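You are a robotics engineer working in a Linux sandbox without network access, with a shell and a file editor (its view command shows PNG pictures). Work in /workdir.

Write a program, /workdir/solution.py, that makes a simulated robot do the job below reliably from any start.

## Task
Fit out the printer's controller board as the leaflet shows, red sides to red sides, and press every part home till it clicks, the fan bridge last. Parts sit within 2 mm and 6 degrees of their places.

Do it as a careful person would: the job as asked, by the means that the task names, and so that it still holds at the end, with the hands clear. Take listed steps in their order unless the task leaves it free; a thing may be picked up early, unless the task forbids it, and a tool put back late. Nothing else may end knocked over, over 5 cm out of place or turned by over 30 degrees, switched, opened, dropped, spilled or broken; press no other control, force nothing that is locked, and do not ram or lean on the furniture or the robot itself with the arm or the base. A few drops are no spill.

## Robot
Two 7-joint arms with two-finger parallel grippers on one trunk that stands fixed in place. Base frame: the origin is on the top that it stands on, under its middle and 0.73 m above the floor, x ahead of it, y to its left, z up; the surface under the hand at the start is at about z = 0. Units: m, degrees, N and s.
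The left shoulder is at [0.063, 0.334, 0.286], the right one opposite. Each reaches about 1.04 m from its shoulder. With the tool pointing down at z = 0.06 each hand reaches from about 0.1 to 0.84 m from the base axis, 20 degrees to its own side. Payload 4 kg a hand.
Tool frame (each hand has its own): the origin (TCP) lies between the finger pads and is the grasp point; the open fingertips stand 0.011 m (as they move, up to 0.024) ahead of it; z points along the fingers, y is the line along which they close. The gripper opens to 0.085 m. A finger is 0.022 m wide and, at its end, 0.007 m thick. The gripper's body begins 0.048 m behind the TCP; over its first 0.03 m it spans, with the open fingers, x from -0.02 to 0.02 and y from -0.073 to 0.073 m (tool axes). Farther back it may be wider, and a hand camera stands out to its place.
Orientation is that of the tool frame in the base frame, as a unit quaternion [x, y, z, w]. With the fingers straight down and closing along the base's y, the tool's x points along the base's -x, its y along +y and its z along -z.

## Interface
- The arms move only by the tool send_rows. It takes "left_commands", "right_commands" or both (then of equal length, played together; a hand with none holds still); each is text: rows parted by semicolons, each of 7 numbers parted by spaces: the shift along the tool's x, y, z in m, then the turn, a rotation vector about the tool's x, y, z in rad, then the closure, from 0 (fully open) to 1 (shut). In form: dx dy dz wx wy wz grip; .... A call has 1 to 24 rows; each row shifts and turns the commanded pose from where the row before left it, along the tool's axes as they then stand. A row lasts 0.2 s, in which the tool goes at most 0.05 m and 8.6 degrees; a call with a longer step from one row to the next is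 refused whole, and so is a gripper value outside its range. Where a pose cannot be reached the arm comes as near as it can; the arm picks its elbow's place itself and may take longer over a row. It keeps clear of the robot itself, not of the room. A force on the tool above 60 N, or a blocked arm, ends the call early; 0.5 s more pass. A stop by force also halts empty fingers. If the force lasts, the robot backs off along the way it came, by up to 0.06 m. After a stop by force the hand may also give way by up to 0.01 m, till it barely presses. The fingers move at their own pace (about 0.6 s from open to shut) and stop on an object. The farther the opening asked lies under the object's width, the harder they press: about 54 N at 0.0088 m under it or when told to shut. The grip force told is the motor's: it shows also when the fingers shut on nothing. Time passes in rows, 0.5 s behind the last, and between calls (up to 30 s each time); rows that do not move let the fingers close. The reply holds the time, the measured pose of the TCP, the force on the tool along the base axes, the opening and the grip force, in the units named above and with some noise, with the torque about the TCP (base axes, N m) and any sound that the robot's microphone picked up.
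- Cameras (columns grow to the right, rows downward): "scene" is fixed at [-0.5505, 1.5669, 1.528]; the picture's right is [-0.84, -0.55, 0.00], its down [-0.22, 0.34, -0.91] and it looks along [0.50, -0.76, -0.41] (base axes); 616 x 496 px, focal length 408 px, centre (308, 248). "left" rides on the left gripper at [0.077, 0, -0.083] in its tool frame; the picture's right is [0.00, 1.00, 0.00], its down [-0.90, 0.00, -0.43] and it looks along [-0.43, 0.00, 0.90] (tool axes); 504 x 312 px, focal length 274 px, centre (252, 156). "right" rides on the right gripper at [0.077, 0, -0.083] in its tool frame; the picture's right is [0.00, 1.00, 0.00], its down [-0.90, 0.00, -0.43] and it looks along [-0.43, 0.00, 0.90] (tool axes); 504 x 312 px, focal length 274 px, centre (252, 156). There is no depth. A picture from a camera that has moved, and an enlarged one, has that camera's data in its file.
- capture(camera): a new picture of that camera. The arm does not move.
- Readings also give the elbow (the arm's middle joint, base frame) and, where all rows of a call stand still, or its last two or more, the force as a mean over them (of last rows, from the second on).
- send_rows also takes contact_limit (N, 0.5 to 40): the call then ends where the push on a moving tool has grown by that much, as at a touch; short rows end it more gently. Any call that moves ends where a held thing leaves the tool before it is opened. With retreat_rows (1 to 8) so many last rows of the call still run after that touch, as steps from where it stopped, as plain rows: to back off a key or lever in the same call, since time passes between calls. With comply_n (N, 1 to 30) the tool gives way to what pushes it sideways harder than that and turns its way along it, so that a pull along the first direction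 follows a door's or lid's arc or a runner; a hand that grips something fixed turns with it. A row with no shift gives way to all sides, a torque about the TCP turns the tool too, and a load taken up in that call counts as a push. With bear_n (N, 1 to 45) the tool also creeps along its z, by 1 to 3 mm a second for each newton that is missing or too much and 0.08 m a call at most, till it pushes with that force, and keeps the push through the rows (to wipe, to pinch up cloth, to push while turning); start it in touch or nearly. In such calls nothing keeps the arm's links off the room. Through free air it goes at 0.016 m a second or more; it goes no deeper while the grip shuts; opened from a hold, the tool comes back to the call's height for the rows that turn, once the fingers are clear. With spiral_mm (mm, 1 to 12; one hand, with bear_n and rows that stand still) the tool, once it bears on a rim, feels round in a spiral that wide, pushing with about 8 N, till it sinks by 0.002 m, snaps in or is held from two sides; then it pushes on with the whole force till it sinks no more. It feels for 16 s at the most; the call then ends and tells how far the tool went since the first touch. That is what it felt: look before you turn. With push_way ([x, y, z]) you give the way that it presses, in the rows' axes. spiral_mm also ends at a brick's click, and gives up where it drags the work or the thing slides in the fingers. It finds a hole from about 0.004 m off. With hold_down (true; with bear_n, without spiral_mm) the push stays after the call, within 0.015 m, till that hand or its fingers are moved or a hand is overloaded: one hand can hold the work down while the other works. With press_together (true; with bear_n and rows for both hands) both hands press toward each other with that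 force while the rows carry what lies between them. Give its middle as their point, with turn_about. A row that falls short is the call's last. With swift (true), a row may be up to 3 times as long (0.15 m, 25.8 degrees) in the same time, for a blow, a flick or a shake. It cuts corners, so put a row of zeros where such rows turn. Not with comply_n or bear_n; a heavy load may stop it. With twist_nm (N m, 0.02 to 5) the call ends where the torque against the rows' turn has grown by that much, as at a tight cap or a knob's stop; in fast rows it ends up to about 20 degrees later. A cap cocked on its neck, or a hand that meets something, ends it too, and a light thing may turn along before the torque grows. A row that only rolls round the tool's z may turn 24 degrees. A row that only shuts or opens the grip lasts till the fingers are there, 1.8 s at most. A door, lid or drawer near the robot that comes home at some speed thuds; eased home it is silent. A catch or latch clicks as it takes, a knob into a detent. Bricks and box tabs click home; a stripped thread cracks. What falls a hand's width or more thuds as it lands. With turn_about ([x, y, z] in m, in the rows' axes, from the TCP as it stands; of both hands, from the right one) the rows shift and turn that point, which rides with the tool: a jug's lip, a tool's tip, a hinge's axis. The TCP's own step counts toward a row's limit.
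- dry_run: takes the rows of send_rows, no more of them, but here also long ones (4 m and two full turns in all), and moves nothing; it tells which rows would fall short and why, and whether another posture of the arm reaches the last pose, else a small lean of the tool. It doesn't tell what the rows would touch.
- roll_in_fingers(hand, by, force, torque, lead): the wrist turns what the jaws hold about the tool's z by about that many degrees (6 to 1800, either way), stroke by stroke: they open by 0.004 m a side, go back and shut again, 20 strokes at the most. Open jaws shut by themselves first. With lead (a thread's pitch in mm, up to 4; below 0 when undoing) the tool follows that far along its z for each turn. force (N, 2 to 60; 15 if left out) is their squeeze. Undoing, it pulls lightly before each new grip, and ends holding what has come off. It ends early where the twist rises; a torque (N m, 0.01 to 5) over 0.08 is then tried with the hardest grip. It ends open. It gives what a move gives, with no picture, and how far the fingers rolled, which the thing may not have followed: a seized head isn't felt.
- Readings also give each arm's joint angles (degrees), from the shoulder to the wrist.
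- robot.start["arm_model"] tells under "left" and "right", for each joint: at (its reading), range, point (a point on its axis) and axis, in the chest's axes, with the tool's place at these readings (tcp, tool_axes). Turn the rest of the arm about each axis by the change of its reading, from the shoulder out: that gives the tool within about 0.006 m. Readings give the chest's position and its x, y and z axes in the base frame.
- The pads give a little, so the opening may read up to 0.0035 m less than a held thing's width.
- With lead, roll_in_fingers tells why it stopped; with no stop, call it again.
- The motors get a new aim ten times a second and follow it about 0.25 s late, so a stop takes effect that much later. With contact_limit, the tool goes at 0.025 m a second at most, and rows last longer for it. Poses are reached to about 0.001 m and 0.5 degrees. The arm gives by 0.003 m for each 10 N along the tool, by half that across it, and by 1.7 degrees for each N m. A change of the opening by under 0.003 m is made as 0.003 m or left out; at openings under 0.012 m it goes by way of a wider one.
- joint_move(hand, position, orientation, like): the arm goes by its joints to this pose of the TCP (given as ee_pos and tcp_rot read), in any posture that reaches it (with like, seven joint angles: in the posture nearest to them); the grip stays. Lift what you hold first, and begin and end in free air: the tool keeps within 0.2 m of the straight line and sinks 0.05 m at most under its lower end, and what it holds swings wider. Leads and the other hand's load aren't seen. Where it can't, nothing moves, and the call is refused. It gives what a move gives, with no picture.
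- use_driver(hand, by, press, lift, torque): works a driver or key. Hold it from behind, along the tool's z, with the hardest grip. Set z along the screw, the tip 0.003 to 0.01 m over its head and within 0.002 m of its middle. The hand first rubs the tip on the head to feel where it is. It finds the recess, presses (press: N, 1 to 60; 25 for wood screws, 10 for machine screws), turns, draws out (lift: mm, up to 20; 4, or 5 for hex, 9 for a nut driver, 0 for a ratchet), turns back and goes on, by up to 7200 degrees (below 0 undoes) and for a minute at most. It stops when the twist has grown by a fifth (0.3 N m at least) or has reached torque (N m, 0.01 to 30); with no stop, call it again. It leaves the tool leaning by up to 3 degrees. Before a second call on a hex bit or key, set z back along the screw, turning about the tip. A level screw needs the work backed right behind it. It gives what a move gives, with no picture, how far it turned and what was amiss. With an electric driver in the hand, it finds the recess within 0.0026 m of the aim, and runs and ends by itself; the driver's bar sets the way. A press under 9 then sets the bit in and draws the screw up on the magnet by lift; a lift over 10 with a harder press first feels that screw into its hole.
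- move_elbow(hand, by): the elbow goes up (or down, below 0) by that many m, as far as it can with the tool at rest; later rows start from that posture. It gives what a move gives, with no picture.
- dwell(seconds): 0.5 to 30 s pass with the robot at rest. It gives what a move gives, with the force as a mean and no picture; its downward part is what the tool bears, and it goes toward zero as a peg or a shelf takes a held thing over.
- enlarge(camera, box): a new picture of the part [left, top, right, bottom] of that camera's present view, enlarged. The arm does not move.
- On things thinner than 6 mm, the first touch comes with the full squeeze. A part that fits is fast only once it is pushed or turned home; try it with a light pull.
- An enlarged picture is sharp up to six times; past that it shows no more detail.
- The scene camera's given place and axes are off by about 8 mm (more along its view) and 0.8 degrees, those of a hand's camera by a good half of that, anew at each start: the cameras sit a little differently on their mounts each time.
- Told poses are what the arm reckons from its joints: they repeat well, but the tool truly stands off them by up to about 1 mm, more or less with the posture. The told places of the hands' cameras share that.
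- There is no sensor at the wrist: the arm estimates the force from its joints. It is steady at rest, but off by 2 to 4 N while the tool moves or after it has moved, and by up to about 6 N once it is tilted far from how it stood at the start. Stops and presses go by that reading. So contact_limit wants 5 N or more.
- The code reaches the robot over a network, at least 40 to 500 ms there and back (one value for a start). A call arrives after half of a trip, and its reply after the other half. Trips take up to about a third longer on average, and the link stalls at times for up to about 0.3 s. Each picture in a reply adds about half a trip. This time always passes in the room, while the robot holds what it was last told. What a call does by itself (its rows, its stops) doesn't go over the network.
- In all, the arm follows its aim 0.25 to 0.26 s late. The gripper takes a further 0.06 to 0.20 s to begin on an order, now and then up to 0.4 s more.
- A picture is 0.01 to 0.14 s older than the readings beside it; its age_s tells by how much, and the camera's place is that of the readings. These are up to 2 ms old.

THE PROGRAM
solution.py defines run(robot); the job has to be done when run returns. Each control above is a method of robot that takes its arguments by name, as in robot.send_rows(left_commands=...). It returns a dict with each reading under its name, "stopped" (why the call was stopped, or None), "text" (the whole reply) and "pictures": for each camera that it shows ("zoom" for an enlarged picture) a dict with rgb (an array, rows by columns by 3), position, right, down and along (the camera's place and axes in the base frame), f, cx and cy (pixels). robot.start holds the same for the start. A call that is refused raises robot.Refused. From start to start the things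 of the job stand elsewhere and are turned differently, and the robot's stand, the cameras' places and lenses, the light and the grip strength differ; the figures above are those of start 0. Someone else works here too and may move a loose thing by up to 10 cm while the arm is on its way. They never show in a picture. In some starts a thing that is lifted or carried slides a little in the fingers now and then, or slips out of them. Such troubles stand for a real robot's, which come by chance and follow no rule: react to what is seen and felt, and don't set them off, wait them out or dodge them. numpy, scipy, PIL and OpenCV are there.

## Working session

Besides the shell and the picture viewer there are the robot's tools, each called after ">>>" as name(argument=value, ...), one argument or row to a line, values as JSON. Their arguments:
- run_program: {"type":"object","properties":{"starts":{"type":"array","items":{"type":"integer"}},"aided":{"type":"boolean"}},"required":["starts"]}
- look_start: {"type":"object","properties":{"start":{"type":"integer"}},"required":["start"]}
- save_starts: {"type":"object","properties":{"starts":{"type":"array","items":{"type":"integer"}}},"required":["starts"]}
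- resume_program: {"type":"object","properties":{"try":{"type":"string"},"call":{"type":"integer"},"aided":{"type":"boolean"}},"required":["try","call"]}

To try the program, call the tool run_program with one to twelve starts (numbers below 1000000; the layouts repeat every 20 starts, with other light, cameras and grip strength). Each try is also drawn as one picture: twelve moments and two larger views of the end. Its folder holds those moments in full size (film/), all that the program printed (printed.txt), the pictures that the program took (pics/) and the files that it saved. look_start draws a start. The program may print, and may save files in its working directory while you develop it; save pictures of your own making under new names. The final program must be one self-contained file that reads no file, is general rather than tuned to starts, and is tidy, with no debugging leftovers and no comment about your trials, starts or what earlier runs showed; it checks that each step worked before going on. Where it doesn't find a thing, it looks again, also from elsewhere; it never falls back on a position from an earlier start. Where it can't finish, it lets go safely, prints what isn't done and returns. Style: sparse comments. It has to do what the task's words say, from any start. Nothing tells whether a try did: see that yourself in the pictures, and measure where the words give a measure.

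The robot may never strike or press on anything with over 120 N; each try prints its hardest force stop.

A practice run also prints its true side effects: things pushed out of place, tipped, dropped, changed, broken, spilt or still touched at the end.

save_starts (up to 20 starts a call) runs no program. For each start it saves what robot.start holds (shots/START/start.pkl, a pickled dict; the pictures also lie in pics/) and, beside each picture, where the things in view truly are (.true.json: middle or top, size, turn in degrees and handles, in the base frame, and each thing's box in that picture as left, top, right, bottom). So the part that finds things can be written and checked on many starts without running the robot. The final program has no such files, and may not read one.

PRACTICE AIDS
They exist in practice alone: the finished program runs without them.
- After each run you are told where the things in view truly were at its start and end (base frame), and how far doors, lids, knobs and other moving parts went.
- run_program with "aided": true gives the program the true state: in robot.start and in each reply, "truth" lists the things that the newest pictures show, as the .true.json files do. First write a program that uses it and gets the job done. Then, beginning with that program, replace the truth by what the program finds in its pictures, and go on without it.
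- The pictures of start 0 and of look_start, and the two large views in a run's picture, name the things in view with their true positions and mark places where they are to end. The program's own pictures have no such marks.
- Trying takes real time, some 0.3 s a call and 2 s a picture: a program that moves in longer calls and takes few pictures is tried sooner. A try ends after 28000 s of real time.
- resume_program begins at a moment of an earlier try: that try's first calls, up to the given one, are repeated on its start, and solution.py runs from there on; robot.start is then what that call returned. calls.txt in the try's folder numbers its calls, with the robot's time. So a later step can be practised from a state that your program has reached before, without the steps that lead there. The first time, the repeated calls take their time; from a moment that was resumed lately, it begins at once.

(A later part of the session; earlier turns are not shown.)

```bash
cd /workdir; sed -n '1641,$p' solution.py
```

```text
        takes = [(g, S) for g, S in self.takes(taker, part, seats, level) if hands_apart(held, g) > 0]
        if not takes:
            raise Trouble(f"the {part.name} cannot be handed over as it is held")
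        meetings = self.meetings(giver, held, takes)
        while True:
            meeting = self.reach(giver, meetings)
            if not meeting:
                raise Trouble("the hands find no place to meet")
            *_, posture, take, seat = meeting
            self.open_to(taker, take.opening)
            if self.reach(taker, [(posture, backed(part.pose @ take.local, 0.09))]):
                break
            meetings = [m for m in meetings if m is not meeting]
        try:
            self.move(taker, backed(part.pose @ take.local, 0.03))
            self.measure(giver, [self.close_up(h, part) for h in (taker, giver)])
            take.local[2, 3] += max(held.level + 1.2 * MM - take.level, 0)
            self.take_hold(taker, part, take, True)
        except Trouble:
            self.line(taker, backed(self.tool(taker), 0.07))
            raise
        self.held[taker] = part, take
        self.let_go(giver)
        self.move(giver, backed(self.tool(giver), 0.05))
        self.measure(taker, [self.close_up(h, part) for h in (taker, giver)])
        return seat

    def lay_places(self, hand, part, grasp, seats):
        """Poses on free table in which a hand can lay a part down, best those from which it is easy to fit."""
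        shape, others, found = part.shape, self.standing(part), []
        turns = np.concatenate(resting_turns(shape))
        pads = apply(grasp.local, fingers(grasp.opening) + UP * tip_reach(grasp.width))
        lowest = (turns[:, 2] @ shape.corners.T).min(1)
        drop = np.maximum(lowest - (turns[:, 2] @ pads.T).min(1), 0) + 0.5 * MM
        costs = drop / (2 * MM) + np.array([lean(R @ grasp.local[:3, :3]) / 30 for R in turns]) ** 2
        for trial in range(4000):
            if len(found) >= 30:
                break
            i = self.random.choice(np.flatnonzero(costs < costs.min() + 0.5 + trial / 1000))
            T = pose((*self.random.uniform((0.11, -0.35), (0.38, 0.3)) + [0, self.board.pose[1, 3]], drop[i] - lowest[i]), turns[i])
            outline = apply(T, shape.points[::len(shape.points) // 60])
            room = min(t.shape.distance(apply(inv(t.pose), outline)).min() for t in others)
            elsewhere = np.linalg.norm((T - part.pose)[:2, 3]) > shape.radius
            postures = elsewhere and room > 0.035 - 6e-6 * trial and self.reaches(hand, part, T, grasp, True)[1]
            if postures:
                found.append((costs[i] + 0.1 * postures[0][0] + 4 * gap(T, part.pose) - 40 * min(room, 0.06), T))
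        rated = []
        for cost, T in sorted(found, key=lambda f: f[0]):
            if sum(c < 99 for c, _ in rated) < 5:
                rated.append((cost + min(self.plan(part, resting(shape, 0, 0)(T[None].copy())[0], seats).cost, 200), T))
        return [T for _, T in sorted(rated, key=lambda f: f[0])]

    def put_down(self, hand, seats):
        part, grasp = self.held[hand]
        self.park(OTHER[hand])
        ways = [(T, *self.reaches(hand, part, T, grasp, True)) for T in self.lay_places(hand, part, grasp, seats)[:6]]
        reached = self.reach(hand, [(q, start, T) for T, start, postures in ways for _, q in postures[:2]])
        T = reached[2] if reached else resting(part.shape, 0, 0)(part.pose[None].copy())[0]
        goal = T @ grasp.local
        if self.line(hand, shifted(goal, 0.015 * UP), contact_limit=8) or self.line(hand, goal, 0.003, contact_limit=6):
            self.line(hand, shifted(self.tool(hand), MM * UP))
        part.views = []
        self.let_go(hand)
        self.move(hand, backed(self.tool(hand), 0.04))

    def fingertip_stance(self, part, path, slants=(0,)):
        """A hand, its tool pose and postures, in which the shut fingertips rest on a part and can follow a path over it."""
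        ground, relief, found = Ground(self.standing(part), path[0]), Ground([part], path[0]), []
        for slant, yaw, roll in itertools.product(slants, range(0, 360, 30), range(0, 360, 90)):
            R = turn(UP, yaw) @ self.board.pose[:3, :3] @ turn((0, 1, 0), slant) @ DOWN @ turn(UP, roll)
            rise, least = (-relief.headroom(path[0] + fingers(0) @ R.T, level) for level in (2, -1))
            if rise > 0.012 or (roll and not slant):
                continue
            tight = ground.fit(R, path + (least + 0.4 * MM) * UP, np.zeros(len(path)))[0].max()
            first, last = (backed(pose(p + rise * UP, R), tip_reach(0)) for p in (path[0], path[-1]))
            for hand in HANDS if tight < np.inf else ():
                there, here = (self.choices(hand, backed(T, 0.05), (T, 0), self.gear(hand, 0), False, part) for T in (last, first))
                found += [(tight + slant / self.random.uniform(10, 20) + 0.1 * here[0][0], hand, first, here)] if there and here else []
        return min(found, key=lambda f: f[0])[1:] if found else None

    def fingertips_over(self, hand, T, postures):
        self.set_opening(hand, 0)
        self.travel(hand, backed(T, 0.05), postures)
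        self.move(hand, shifted(T, 0.004 * UP), 0.008, exact=True, contact_limit=8)

    def drag_way(self, part):
        """How to push a part toward more room, or draw it there by its top: the shift, and the stance to begin with."""
        points, others = apply(part.pose, part.shape.points[::5]), self.standing(part)
        top, ways = np.r_[part.middle[:2], points[:, 2].max()], []

        def room(by):
            return min([0.03] + [shape.distance(apply(inv(T), points + by + 2 * MM * UP)).min() for shape, T in nearby(others, top, 0.1)])

        for azimuth in range(0, 360, 15):
            steps = np.arange(0, 0.081, 0.002)[:, None] * turn(UP, azimuth)[:, 0]
            count = np.argmin([room(by) > min(room(0), MM) - 0.3 * MM for by in steps] + [False])
            for k in {min(count, most) for most in (11, 21, 41)} - {0, 1, 2}:
                cost = min(self.plan(part, shifted(part.pose, steps[k - 1])).cost, 30)
                ways.append((cost + self.random.uniform(0, 2) + 0.1 * abs(k - 21), steps[:k]))
        ways.sort(key=lambda w: w[0])
        pushes = [(steps, ((points - top) @ unit(steps[-1])).min() - 0.012, aside)
                  for cost, steps in ways for aside in (0, -0.007, 0.007) if cost < 25 and points[:, 2].min() < 3 * MM]
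        draws = [(steps, ahead, 0) for _, steps in ways[:12] for ahead in (0, 0.005, 0.01, 0.015)]
        for steps, ahead, aside in pushes + draws if self.random.random() < 0.7 else draws + pushes:
            way = unit(steps[-1])
            stance = self.fingertip_stance(part, top + steps + ahead * way + aside * np.cross(UP, way), (0, 30, 55))
            if stance:
                return steps[-1], *stance
        return None

    def drag(self, part, by, hand, T, postures):
        self.fingertips_over(hand, T, postures)
        self.line(hand, shifted(T, -0.005 * UP), 0.002, contact_limit=7)
        self.line(hand, shifted(self.tool(hand), by), 0.002, bear_n=6, push_way=(-T[2, :3]).tolist(), contact_limit=15)
        part.pose, part.views = shifted(part.pose, (self.tool(hand) - T)[:3, 3] * [1, 1, 0]), []
        self.move(hand, shifted(self.tool(hand), 0.008 * UP))
        self.move(hand, backed(self.tool(hand), 0.06))


# ---------------------------------------------------------------- the job

GIVE, MOST_PUSH = 0.13 * MM, 48
# An arm that pushes down creeps away from its shoulder, by this share of its reach for each newton.
CREEP = 0.00035
# Beside Trouble, what a picture with nothing to fit in it raises.
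SETBACKS = (Trouble, ValueError, IndexError, cv2.error)


def beyond(values, limit):
    return values - np.clip(values, -limit, limit)


class Job(Hands):

    def __init__(self, robot):
        super().__init__(robot)
        self.done, self.stale, self.setback = [], False, None

    def seat_poses(self, task):
        T = self.board.pose @ pose(np.array(task.place) * MM)
        return [T] if task.name in KEYED else [T, T @ HALF_TURN]

    def seats_for(self, part):
        return self.seat_poses(next(task for task in SEATS if task.name == part.name and task not in self.done))

    def watch(self, hand):
        """Turn the other hand's camera on a held part from where it adds the most to the holder's view; gives the hands that see it."""
        (part, grasp), watcher, tool = self.held[hand], OTHER[hand], self.tool(hand)
        foot, screens = part.pose[:3, 3], [(finger_shape(grasp.width), tool), *nearby(self.standing(), part.middle, 0.1)]

        def worth(azimuth, lean):
            eye = apply(view_pose(foot, 0.25, azimuth, lean), CAMERA[:3, 3])
            return in_sight(part, eye, screens) * (1 - (unit(eye - foot) @ unit(apply(tool, CAMERA[:3, 3]) - foot)) ** 2)

        self.spread(watcher)
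        distances = np.array([0.19, 0.25, 0.32, 0.42]) + 0.5 * part.shape.radius
        for azimuth, lean in sorted(itertools.product(range(0, 360, 30), (72, 60, 48, 36)), key=lambda a: -worth(*a)):
            if self.face(watcher, foot - 0.008 * UP, [azimuth], lean, distances, self.board) is not None:
                return [hand, watcher]
        return [hand]

    def board_views(self, hands, part):
        return [self.register(self.picture(h, part.middle - 0.007 * UP, 0.03 + 1.7 * part.shape.radius)) for h in hands]

    def align(self, hand, hover):
        """Bring the held part to a pose over its socket, by sight; gives the hands that see it."""
        (part, grasp), cameras = self.held[hand], None
        for height in (0.012, 0, 0, 0):
            goal = shifted(hover, height * UP) @ grasp.local
            if angle(goal, self.tool(hand)) > 3:
                self.park(OTHER[hand])
                cameras = None
            self.move(hand, goal, 0.005, exact=not height, contact_limit=9 if height else 6)
            cameras = cameras or self.watch(hand)
            before = part.pose
            self.measure(hand, self.board_views(cameras, part), wander=0.2)
            if not height and gap(part.pose, before) < 0.8 * MM and angle(part.pose, before) < 1.5:
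                break
        self.move(hand, shifted(hover, -1.5 * MM * UP) @ grasp.local, exact=True)
        return cameras

    def press(self, hand, goal):
        """Push down toward a tool pose, giving way to the sides, till it clicks or will go no farther; then ease off."""
        zero, clicks, aim, extra, borne = self.force(hand), self.clicks, self.tool(hand)[:3, 3], 1, 0
        inward = forward(hand, self.joints(hand))[0][0, 0] - aim
        for _ in range(40):
            force, ahead = self.force(hand) - zero, goal[:3, 3] - self.tool(hand)[:3, 3]
            if force[2] > MOST_PUSH or ahead[2] > 4 * MM or extra == 0:
                break
            extra -= self.clicks > clicks
            aside = GIVE * beyond(force, 2.5) + 0.6 * beyond(ahead, 0.6 * MM) + CREEP * inward * (force[2] - borne)
            step = np.r_[0.6 * ahead[:2], -1.3 * MM] if force[2] < 4 else np.r_[aside[:2], -1.8 * MM]
            aim, borne = aim + step, max(force[2], 2)
            if self.shift(hand, step):
                return self.clicks > clicks
        self.shift(hand, self.tool(hand)[:3, 3] - aim)
        return self.clicks > clicks

    def insert(self, hand, seat, task):
        """Put the held part in its socket and let go of it there."""
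        part, grasp = self.held[hand]
        start, postures = self.reaches(hand, part, seat, grasp, True, margin=0.4)
        if not postures:
            raise Trouble(f"the {part.name} cannot be put in as it is held")
        self.travel(hand, start, postures)
        depth = (task.rim - task.place[2]) * MM
        for proud in (4 * MM, depth - 2 * MM, depth - 1.5 * MM):
            cameras = self.align(hand, shifted(seat, UP * (depth + 3 * MM)))
            clicked = self.press(hand, seat @ grasp.local)
            if clicked:
                break
            self.measure(hand, self.board_views(cameras, part), wander=0.2)
            if gap(part.pose, seat) < proud and angle(part.pose, seat) < 5:
                break
            self.move(hand, shifted(self.tool(hand), 0.012 * UP), 0.004)
        else:
            raise Trouble(f"the {part.name} does not go in")
        self.record(task, part, clicked)
        self.let_go(hand)
        self.confirm(hand, cameras, part, seat, task)

    def record(self, task, part, home):
        part.loose = not home
        self.done = [t for t in self.done if t != task] + [task] * bool(home)

    def sits(self, cameras, part, seat):
        """Whether a part is seen at its seat."""
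        part.pose, others = seat, nearby(self.standing(part), apply(seat, part.shape.middle), 0.1)
        views = self.board_views(cameras, part)
        fits = [fit_edges(part.shape, shifted(seat, UP * z * MM), views, REACHES[2:], (1, 1, 2, 2, 2, 2), others, 0.2) for z in (0, 2, 4)]
        T, support = max(fits, key=lambda f: f[1] - 15 * gap(f[0], seat))
        return support > 0.45 and gap(T, seat) < 1.5 * MM and angle(T, seat) < 5

    def confirm(self, hand, cameras, part, seat, task):
        """Look at a part in its socket; press it with the fingertips if it has not clicked or stands proud."""
        seen = self.sits(cameras, part, seat)
        self.park(OTHER[hand])
        self.line(hand, backed(self.tool(hand), 0.04))
        if seen and task in self.done:
            return
        stance = self.fingertip_stance(part, apply(seat, [UP * part.shape.hi[:, 2].max()]))
        if not stance:
            raise Trouble(f"the {part.name} cannot be pressed")
        hand, T, postures = stance
        self.fingertips_over(hand, shifted(T, 0.005 * UP), postures)
        clicked = self.press(hand, T)
        self.move(hand, backed(T, 0.06))
        self.record(task, part, clicked or task in self.done)
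        self.inspect(part)
        off = min(gap(part.pose, S) / (2 * MM) + angle(part.pose, S) / 12 for S in self.seat_poses(task))
        self.record(task, part, off < (2.6 if task in self.done else 0.8))

    def neighbours(self, shape, T, reach):
        """The loose things within reach of a shape at a pose, the nearest first."""
        gaps = {t: t.shape.distance(apply(inv(t.pose) @ T, shape.corners)).min() for t in self.things if t.loose}
        return sorted((t for t in gaps if gaps[t] < reach), key=gaps.get)

    def cost_without(self, other, part):
        self.things.remove(other)
        cost = self.plan(part, part.pose).cost
        self.things.append(other)
        return cost

    def set_aside(self, part):
        """Move a part to open table; where it is hard to grip, move what hems it in, or drag it."""
        plan = self.plan(part, part.pose)
        for other in self.neighbours(part.shape, part.pose, 0.06) if plan.cost > 10 else ():
            if other is not part and self.cost_without(other, part) + self.plan(other, other.pose).cost < plan.cost:
                self.inspect(other)
                part, plan = other, self.plan(other, other.pose)
                break
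        way = plan.cost > 24 and (plan.cost == np.inf or self.random.random() < 0.5) and self.drag_way(part)
        if way:
            return self.drag(part, *way)
        if plan.cost == np.inf:
            raise Trouble(f"the {part.name} cannot be got at")
        self.pick(part, plan.hand, plan.grasp)
        self.put_down(plan.hand, self.seats_for(part))

    def tidy_hands(self):
        """Bring both hands up and have them empty."""
        for hand in HANDS:
            if self.held[hand] and not self.holds(hand, self.held[hand][1].width):
                self.things.remove(self.held[hand][0])
                self.held[hand], self.stale = None, True
            if self.tool(hand)[2, 3] < 0.08:
                self.line(hand, shifted(self.tool(hand), UP * (0.1 - self.tool(hand)[2, 3])), 0.01)
        for hand in HANDS:
            if self.held[hand]:
                self.put_down(hand, self.seats_for(self.held[hand][0]))

    def loose(self, name):
        return [t for t in self.things if t.loose and t.name == name]

    def advance(self, task, attempt):
        """Fit a part, or take one step that makes this easier."""
        self.tidy_hands()
        if self.stale or not self.loose(task.name):
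            self.survey(elsewhere=not self.stale or attempt % 4 == 3)
            self.stale = False
        seats, parts = self.seat_poses(task), self.loose(task.name)
        # A part that stays missing may lie under the bridge.
        in_the_way = self.neighbours(SHAPES[task.name], seats[0], 0.02) if parts else self.loose("bridge") * (attempt % 3 == 2)
        if not parts + in_the_way:
            raise Trouble(f"no {task.name} is to be seen")
        part = in_the_way[0] if in_the_way else min(parts, key=lambda p: self.plan(p, p.pose, seats).cost)
        for bridge in self.loose("bridge"):
            part = bridge if in_sight(part, part.middle + UP, [(bridge.shape, bridge.pose)]) < 0.7 else part
        self.inspect(part)
        if part.name != task.name or len(in_the_way) > 1:
            return self.set_aside(part)
        cost, hand, grasp, seat = self.plan(part, part.pose, seats)
        if cost >= min(self.plan(part, part.pose).cost + 9 + attempt, 24):
            return self.set_aside(part)
        self.pick(part, hand, grasp, seat is not None)
        if seat is None:
            seat, hand = self.hand_over(hand, seats), OTHER[hand]
        self.insert(hand, seat, task)

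    def persist(self, step, tries):
        """Repeat a step till it tells that it is done."""
        for attempt in range(tries):
            try:
                if step(attempt):
                    return True
            except SETBACKS as setback:
                self.setback = setback
                self.stale |= isinstance(setback, Lost) or attempt % 4 == 1
        return False

    def fit(self, task):
        return self.persist(lambda attempt: task in self.done or self.advance(task, attempt), 12)

    def finish(self):
        self.tidy_hands()
        for hand in HANDS:
            self.park(hand)
        return True

    def work(self):
        if self.persist(lambda _: self.set_up(), 3):
            for task in SEATS[:-1] * 3:
                self.fit(task)
            if len(self.done) == len(SEATS) - 1:
                self.fit(SEATS[-1])
        self.persist(lambda _: self.finish(), 3)


def run(robot):
    job = Job(robot)
    job.work()
    missing = ", ".join(task.name for task in SEATS if task not in job.done)
    print(f"Not fitted: {missing}. Last setback: {job.setback}." if missing else "All parts are fitted.")
```

>>> run_program(
  starts=[155,156,157,159,160,163],
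)

```text
start 155: the program ran to its end; ended at 2058 s after 1109 calls; force stops 0; side effects: none; picture: runs/040_start155/film.png
truly, at the start (base frame, m): blue motor driver middle [0.15, 0.128, 0.007], turned -72.0 degrees; blue motor driver middle [0.324, 0.392, 0.007], turned -106.0 degrees; blue motor driver middle [0.402, 0.321, 0.007], turned 14.0 degrees; gold motor driver middle [0.38, 0.083, 0.007], turned 29.0 degrees; red fuse middle [0.152, -0.024, 0.002], turned 38.0 degrees; blue fuse middle [0.104, -0.056, 0.002], turned -34.0 degrees; grey relay middle [0.139, 0.263, 0.008], turned -159.0 degrees; green terminal plug middle [0.147, 0.211, 0.007], turned -21.0 degrees; fan bridge middle [0.38, 0.175, 0.022], turned -90.0 degrees; fuse holder middle [0.285, -0.015, 0.008], turned -90.0 degrees; controller leaflet middle [0.515, 0.214, 0.133], turned -89.0 degrees; new drive gear middle [0.25, -0.255, 0.01], turned -90.0 degrees; driver holder middle [0.213, 0.386, 0.008], turned -106.0 degrees; black thumb nut middle [0.28, -0.366, 0.083], turned -90.0 degrees; gearbox leaflet middle [0.731, 0.195, 0.133], turned 90.0 degrees; feed knob middle [0.28, -0.405, 0.087], turned -90.0 degrees
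truly, at the end (base frame, m): blue motor driver middle [0.286, 0.217, 0.025], turned -90.0 degrees; blue motor driver middle [0.286, 0.161, 0.025], turned -90.0 degrees; red fuse middle [0.246, 0.233, 0.024], turned -90.0 degrees; blue fuse middle [0.224, 0.233, 0.024], turned -90.0 degrees; grey relay middle [0.232, 0.195, 0.029], turned -90.0 degrees; green terminal plug middle [0.226, 0.157, 0.025], turned -90.0 degrees; memory stick middle [0.232, 0.119, 0.032], turned 90.0 degrees; fan bridge middle [0.286, 0.175, 0.033], turned -90.0 degrees; red scrap tray middle [0.3, -0.595, 0.012], turned -90.0 degrees; feed knob middle [0.28, -0.405, 0.087], turned -90.0 degrees; extruder cover middle [0.28, -0.405, 0.072], turned -90.0 degrees; black thumb nut middle [0.28, -0.366, 0.083], turned -90.0 degrees; extruder leaflet middle [0.529, -0.405, 0.133], turned -90.0 degrees; driver holder middle [0.213, 0.386, 0.008], turned -106.0 degrees
All parts are fitted.

start 156: the program ran to its end; ended at 2400 s after 1117 calls; force stops 0; side effects: none; picture: runs/040_start156/film.png
truly, at the start (base frame, m): blue motor driver middle [0.264, 0.559, 0.007], turned 177.0 degrees; blue motor driver middle [0.334, 0.223, 0.011], turned -20.0 degrees; grey relay middle [0.342, 0.135, 0.013], turned -7.0 degrees; green terminal plug middle [0.399, 0.049, 0.012], turned -177.0 degrees; memory stick middle [0.329, 0.489, 0.028], turned -84.0 degrees; fan bridge middle [0.378, 0.26, 0.022], turned -86.0 degrees; fuse holder middle [0.328, 0.084, 0.008], turned -84.0 degrees; controller leaflet middle [0.529, 0.275, 0.133], turned -90.0 degrees; driver holder middle [0.275, 0.483, 0.008], turned -84.0 degrees; extruder leaflet middle [0.529, -0.305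, 0.133], turned -90.0 degrees
truly, at the end (base frame, m): blue motor driver middle [0.286, 0.289, 0.025], turned -90.0 degrees; blue motor driver middle [0.286, 0.317, 0.025], turned -90.0 degrees; blue motor driver middle [0.286, 0.261, 0.025], turned -90.0 degrees; gold motor driver middle [0.286, 0.233, 0.025], turned -90.0 degrees; blue fuse middle [0.224, 0.333, 0.024], turned -90.0 degrees; grey relay middle [0.232, 0.295, 0.029], turned -89.0 degrees; green terminal plug middle [0.226, 0.257, 0.025], turned 90.0 degrees; memory stick middle [0.232, 0.219, 0.032], turned 90.0 degrees; fan bridge middle [0.286, 0.275, 0.033], turned -90.0 degrees; red scrap tray middle [0.3, -0.495, 0.012], turned -90.0 degrees; driver holder middle [0.275, 0.483, 0.008], turned -84.0 degrees; extruder cover middle [0.28, -0.305, 0.072], turned -90.0 degrees; extruder leaflet middle [0.529, -0.305, 0.133], turned -90.0 degrees
All parts are fitted.

start 157: the program ran to its end; ended at 2085 s after 1095 calls; force stops 0; side effects: none; picture: runs/040_start157/film.png
truly, at the start (base frame, m): blue motor driver middle [0.282, 0.277, 0.007], turned 87.0 degrees; blue motor driver middle [0.173, 0.155, 0.007], turned -83.0 degrees; blue motor driver middle [0.135, 0.058, 0.007], turned -25.0 degrees; gold motor driver middle [0.141, 0.108, 0.007], turned 101.0 degrees; red fuse middle [0.405, -0.157, 0.002], turned -12.0 degrees; grey relay middle [0.369, 0.037, 0.008], turned -89.0 degrees; green terminal plug middle [0.108, -0.014, 0.007], turned 22.0 degrees; memory stick middle [0.346, 0.152, 0.028], turned -94.0 degrees; fan bridge middle [0.299, -0.096, 0.022], turned 35.0 degrees; controller leaflet middle [0.529, -0.025, 0.133], turned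 -90.0 degrees; fuse holder middle [0.285, -0.215, 0.008], turned -90.0 degrees; driver holder middle [0.291, 0.155, 0.008], turned -94.0 degrees; gearbox leaflet middle [0.731, -0.005, 0.133], turned 90.0 degrees
truly, at the end (base frame, m): blue motor driver middle [0.286, 0.017, 0.025], turned -90.0 degrees; blue motor driver middle [0.286, -0.039, 0.025], turned -89.0 degrees; blue motor driver middle [0.286, -0.011, 0.025], turned -89.0 degrees; gold motor driver middle [0.286, -0.067, 0.025], turned -89.0 degrees; red fuse middle [0.246, 0.033, 0.024], turned -90.0 degrees; blue fuse middle [0.224, 0.033, 0.024], turned -90.0 degrees; grey relay middle [0.232, -0.005, 0.029], turned -89.0 degrees; green terminal plug middle [0.226, -0.043, 0.025], turned -90.0 degrees; memory stick middle [0.232, -0.081, 0.032], turned -90.0 degrees; fan bridge middle [0.286, -0.025, 0.033], turned 90.0 degrees; feed knob middle [0.28, -0.605, 0.087], turned -90.0 degrees; black thumb nut middle [0.28, -0.566, 0.083], turned -90.0 degrees; extruder cover middle [0.28, -0.605, 0.072], turned -90.0 degrees; extruder leaflet middle [0.529, -0.605, 0.133], turned -90.0 degrees; red scrap tray middle [0.3, -0.795, 0.012], turned -90.0 degrees
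All parts are fitted.

start 159: the program ran to its end; ended at 1923 s after 1052 calls; force stops 0; side effects: none; picture: runs/040_start159/film.png
truly, at the start (base frame, m): blue motor driver middle [0.266, 0.251, 0.007], turned -100.0 degrees; blue motor driver middle [0.414, 0.18, 0.007], turned 4.0 degrees; blue motor driver middle [0.119, 0.069, 0.007], turned -58.0 degrees; gold motor driver middle [0.148, 0.12, 0.007], turned 117.0 degrees; blue fuse middle [0.399, -0.101, 0.002], turned 119.0 degrees; grey relay middle [0.33, -0.304, 0.008], turned 13.0 degrees; green terminal plug middle [0.182, -0.298, 0.012], turned 18.0 degrees; memory stick middle [0.323, 0.17, 0.028], turned -85.0 degrees; fan bridge middle [0.373, 0.005, 0.022], turned -74.0 degrees; controller leaflet middle [0.529, -0.025, 0.133], turned -90.0 degrees; driver holder middle [0.268, 0.166, 0.008], turned -85.0 degrees; fuse holder middle [0.198, -0.258, 0.008], turned -83.0 degrees; gearbox leaflet middle [0.731, -0.005, 0.133], turned 90.0 degrees
truly, at the end (base frame, m): blue motor driver middle [0.286, -0.011, 0.025], turned -90.0 degrees; blue motor driver middle [0.286, -0.039, 0.025], turned -90.0 degrees; blue motor driver middle [0.286, 0.017, 0.025], turned -90.0 degrees; gold motor driver middle [0.286, -0.067, 0.025], turned -90.0 degrees; red fuse middle [0.246, 0.033, 0.024], turned 90.0 degrees; blue fuse middle [0.224, 0.033, 0.024], turned -90.0 degrees; grey relay middle [0.232, -0.005, 0.029], turned -90.0 degrees; green terminal plug middle [0.226, -0.043, 0.025], turned 90.0 degrees; memory stick middle [0.232, -0.081, 0.032], turned -90.0 degrees; fan bridge middle [0.286, -0.025, 0.033], turned 90.0 degrees; feed knob middle [0.28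, -0.605, 0.087], turned -90.0 degrees; black thumb nut middle [0.28, -0.566, 0.083], turned -90.0 degrees; extruder cover middle [0.28, -0.605, 0.072], turned -90.0 degrees; extruder leaflet middle [0.529, -0.605, 0.133], turned -90.0 degrees; red scrap tray middle [0.3, -0.795, 0.012], turned -90.0 degrees
All parts are fitted.

start 160: the program ran to its end; ended at 2710 s after 1275 calls; force stops 0; side effects: none; picture: runs/040_start160/film.png
truly, at the start (base frame, m): blue motor driver middle [0.319, 0.285, 0.007], turned -169.0 degrees; blue motor driver middle [0.067, 0.215, 0.007], turned -86.0 degrees; red fuse middle [0.329, 0.118, 0.01], turned 119.0 degrees; grey relay middle [0.308, 0.061, 0.008], turned -91.0 degrees; green terminal plug middle [0.125, 0.074, 0.007], turned 154.0 degrees; fan bridge middle [0.384, 0.122, 0.022], turned -88.0 degrees; controller leaflet middle [0.529, 0.175, 0.133], turned -90.0 degrees; fuse holder middle [0.285, -0.015, 0.008], turned -90.0 degrees; driver holder middle [0.289, 0.38, 0.008], turned -92.0 degrees; gearbox leaflet middle [0.731, 0.195, 0.133], turned 90.0 degrees
truly, at the end (base frame, m): blue motor driver middle [0.286, 0.217, 0.025], turned -91.0 degrees; blue motor driver middle [0.286, 0.161, 0.025], turned -90.0 degrees; blue motor driver middle [0.286, 0.189, 0.025], turned -90.0 degrees; gold motor driver middle [0.286, 0.133, 0.025], turned -90.0 degrees; red fuse middle [0.246, 0.233, 0.024], turned -90.0 degrees; blue fuse middle [0.224, 0.233, 0.024], turned 90.0 degrees; grey relay middle [0.232, 0.195, 0.029], turned -91.0 degrees; green terminal plug middle [0.226, 0.157, 0.025], turned -90.0 degrees; memory stick middle [0.232, 0.118, 0.033], turned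 -90.0 degrees; fan bridge middle [0.286, 0.175, 0.033], turned -90.0 degrees; red scrap tray middle [0.3, -0.595, 0.012], turned -90.0 degrees; feed knob middle [0.28, -0.405, 0.087], turned -90.0 degrees; extruder cover middle [0.28, -0.405, 0.072], turned -90.0 degrees; black thumb nut middle [0.28, -0.366, 0.083], turned -90.0 degrees; extruder leaflet middle [0.529, -0.405, 0.133], turned -90.0 degrees; driver holder middle [0.287, 0.38, 0.008], turned -92.0 degrees
All parts are fitted.

start 163: the program ran to its end; ended at 3401 s after 1736 calls; force stops 0; side effects: none; picture: runs/040_start163/film.png
truly, at the start (base frame, m): blue motor driver middle [0.375, -0.146, 0.007], turned -77.0 degrees; memory stick middle [0.34, 0.165, 0.028], turned -90.0 degrees; fan bridge middle [0.363, 0.023, 0.022], turned -82.0 degrees; driver holder middle [0.285, 0.165, 0.008], turned -90.0 degrees; controller leaflet middle [0.529, -0.025, 0.133], turned -90.0 degrees; fuse holder middle [0.285, -0.215, 0.008], turned -90.0 degrees; extruder leaflet middle [0.528, -0.605, 0.133], turned -90.0 degrees; gearbox leaflet middle [0.731, -0.005, 0.133], turned 90.0 degrees
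truly, at the end (base frame, m): red fuse middle [0.246, 0.033, 0.024], turned -90.0 degrees; blue fuse middle [0.224, 0.033, 0.024], turned 90.0 degrees; grey relay middle [0.232, -0.005, 0.029], turned -90.0 degrees; green terminal plug middle [0.226, -0.043, 0.025], turned 90.0 degrees; memory stick middle [0.232, -0.081, 0.032], turned -90.0 degrees; fan bridge middle [0.286, -0.025, 0.033], turned -90.0 degrees; feed knob middle [0.28, -0.605, 0.087], turned -90.0 degrees; black thumb nut middle [0.28, -0.566, 0.083], turned -90.0 degrees; extruder cover middle [0.28, -0.605, 0.072], turned -90.0 degrees; extruder leaflet middle [0.528, -0.605, 0.133], turned -90.0 degrees; red scrap tray middle [0.3, -0.795, 0.012], turned -90.0 degrees; new drive gear middle [0.25, -0.455, 0.01], turned -90.0 degrees
All parts are fitted.
```

```bash
cd /workdir; ls runs/040_start163 runs/040_start163/film; head -c 1200 runs/040_start163/calls.txt; for d in runs/040_*; do echo; echo $d; for w in snap click thud "left the tool" crack; do echo -n "$w: $(grep -c "$w" $d/calls.txt)  "; done; done; df -h /workdir | tail -1
```

```text
runs/040_start163:
calls.txt
film
film.png
pics
printed.txt
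solution.py

runs/040_start163/film:
00_0s.png
01_60s.png
02_141s.png
03_299s.png
04_503s.png
05_773s.png
06_1080s.png
07_1335s.png
08_1648s.png
09_2252s.png
10_2807s.png
11_3401s.png
1 1.6 s send_rows
2 3.1 s send_rows
3 6.1 s joint_move
4 10.5 s joint_move
5 11.8 s dwell
6 12.0 s capture
7 16.0 s joint_move
8 17.3 s dwell
9 17.5 s enlarge
10 17.8 s enlarge
11 18.1 s enlarge
12 18.3 s enlarge
13 32.3 s joint_move
14 33.5 s dwell
15 33.8 s enlarge
16 34.0 s enlarge
17 34.3 s enlarge
18 34.6 s enlarge
19 37.7 s joint_move
20 40.1 s joint_move
21 41.4 s dwell
22 41.5 s enlarge
23 45.6 s joint_move
24 46.9 s dwell
25 47.1 s enlarge
26 54.9 s joint_move
27 56.3 s dwell
28 56.4 s enlarge
29 60.3 s joint_move
30 61.7 s joint_move
31 63.0 s dwell
32 63.2 s enlarge
33 72.4 s joint_move
34 73.7 s dwell
35 73.9 s enlarge
36 85.2 s joint_move
37 86.5 s dwell
38 86.8 s enlarge
39 91.5 s joint_move
40 96.0 s joint_move
41 100.5 s joint_move
42 105.1 s joint_move
43 106.4 s dwell
44 106.6 s enlarge
45 109.8 s joint_move
46 115.5 s joint_move
47 117.3 s joint_move
48 118.6 s dwell
49 118.8 s enlarge
50 133.5 s joint_move
51 134.8 s dwell
52 135.0 s enlarge
53 136.9 s joint_move
54 138.9 s joint_move
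55 140.8 s joint_move
56 145.1 s joint_move
57 147.5 s joint_move
58 149.3 s joint_move
59 150.6 s dwell
60 150.8 s enlarge
61 153.8 s joint_move
62 159.3 s joint_move
63 163.1 s j
runs/040_start155
snap: 0  click: 0  thud: 0  left the tool: 0  crack: 0  
runs/040_start156
snap: 0  click: 0  thud: 0  left the tool: 0  crack: 0  
runs/040_start157
snap: 0  click: 0  thud: 0  left the tool: 0  crack: 0  
runs/040_start159
snap: 0  click: 0  thud: 0  left the tool: 0  crack: 0  
runs/040_start160
snap: 0  click: 0  thud: 0  left the tool: 0  crack: 0  
runs/040_start163
snap: 0  click: 0  thud: 0  left the tool: 0  crack: 0  /dev/vda        252G   12G   70G  14% /
```

View /workdir/runs/040_start163/film.png

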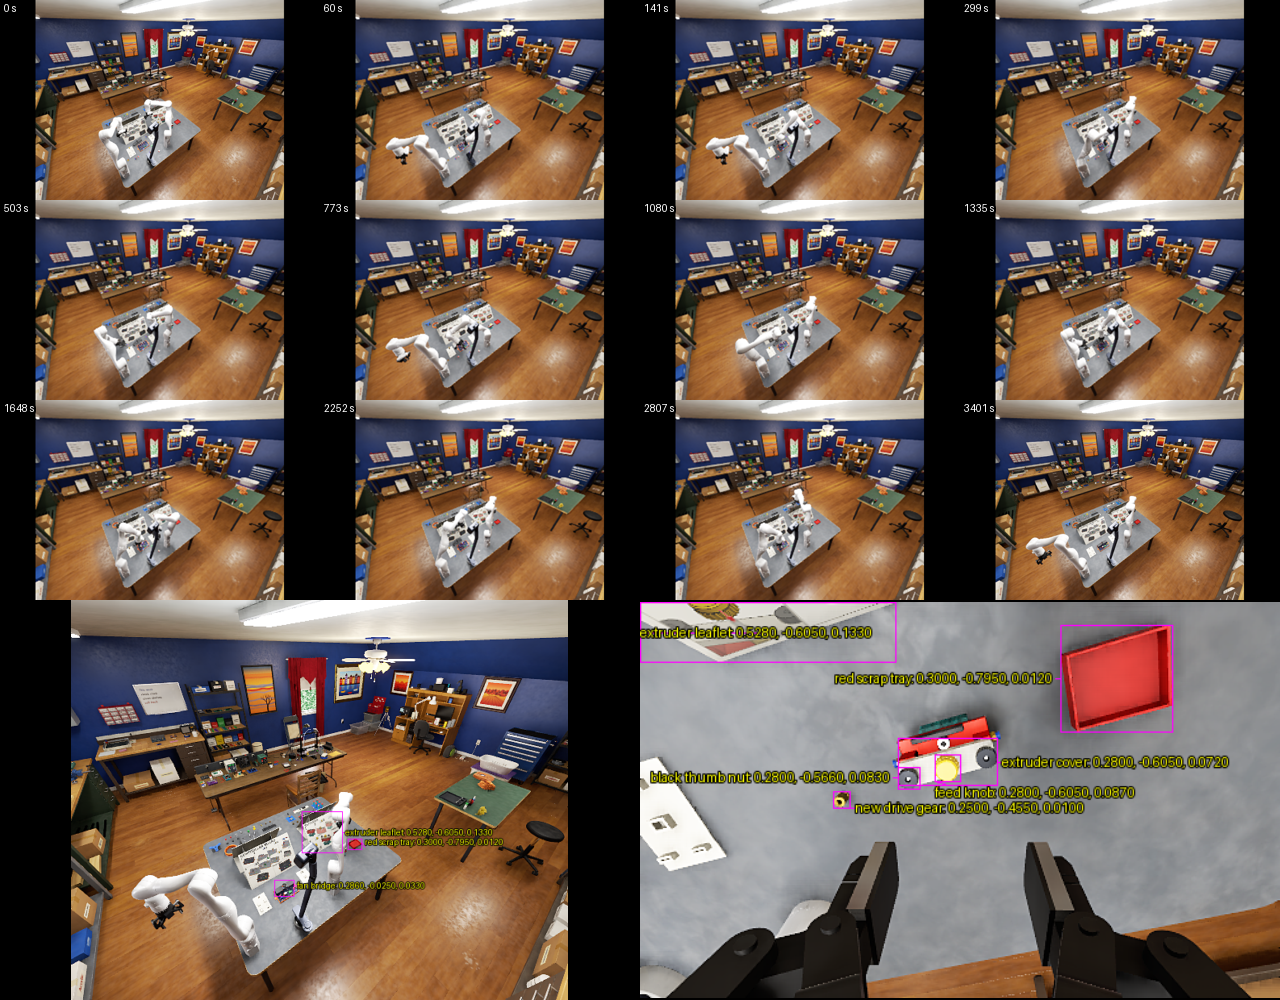

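```bash
cd /workdir; for s in 155 156 163; do ls runs/040_start$s/pics | wc -l; ls runs/040_start$s/pics | sort -n | tail -6; done; cat dev/mos.py; grep -n "pics\|imwrite\|save" dev/dbg.py | head -20
```

```text
442
1135_zoom.json
1135_zoom.png
1165_zoom.json
1165_zoom.png
1166_zoom.json
1166_zoom.png
438
1151_zoom.json
1151_zoom.png
1176_zoom.json
1176_zoom.png
1177_zoom.json
1177_zoom.png
1152
1774_zoom.json
1774_zoom.png
1799_zoom.json
1799_zoom.png
1800_zoom.json
1800_zoom.png
import sys,cv2,numpy as np,os
# mos.py cols scale rot files...
cols=int(sys.argv[1]);sc=float(sys.argv[2]);rot=int(sys.argv[3]);ims=[]
for f in sys.argv[4:]:
    im=cv2.imread(f)
    if im is None: continue
    if rot: im=im[::-1,::-1].copy()
    im=cv2.resize(im,None,fx=sc,fy=sc,interpolation=cv2.INTER_AREA if sc<1 else cv2.INTER_CUBIC)
    cv2.putText(im,os.path.basename(f)[:-4],(3,12),0,.45,(0,255,255),1)
    ims.append(im)
H=max(i.shape[0] for i in ims);W=max(i.shape[1] for i in ims)
rows=-(-len(ims)//cols);o=np.zeros((rows*H,cols*W,3),np.uint8)
for k,i in enumerate(ims): o[k//cols*H:k//cols*H+i.shape[0],k%cols*W:k%cols*W+i.shape[1]]=i
cv2.imwrite('/workdir/pics/v.png',o)
44:    cv2.imwrite(f"f{_S['n']:03d}_{what}.jpg", im)
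58:    cv2.imwrite(f"f{_S['n']:03d}_survey.jpg", np.vstack([np.hstack(ims[:2]), np.hstack(ims[2:])]))
```

```bash
cd /workdir; f=""; for s in 155 156 163; do f="$f $(ls runs/040_start$s/pics/*.png | sed 's|.*/||' | sort -n | tail -8 | sed -n '1,2p;7,8p' | sed "s|^|runs/040_start$s/pics/|")"; done; python3 dev/mos.py 4 0.9 0 $f
```

```text
(no output)
```

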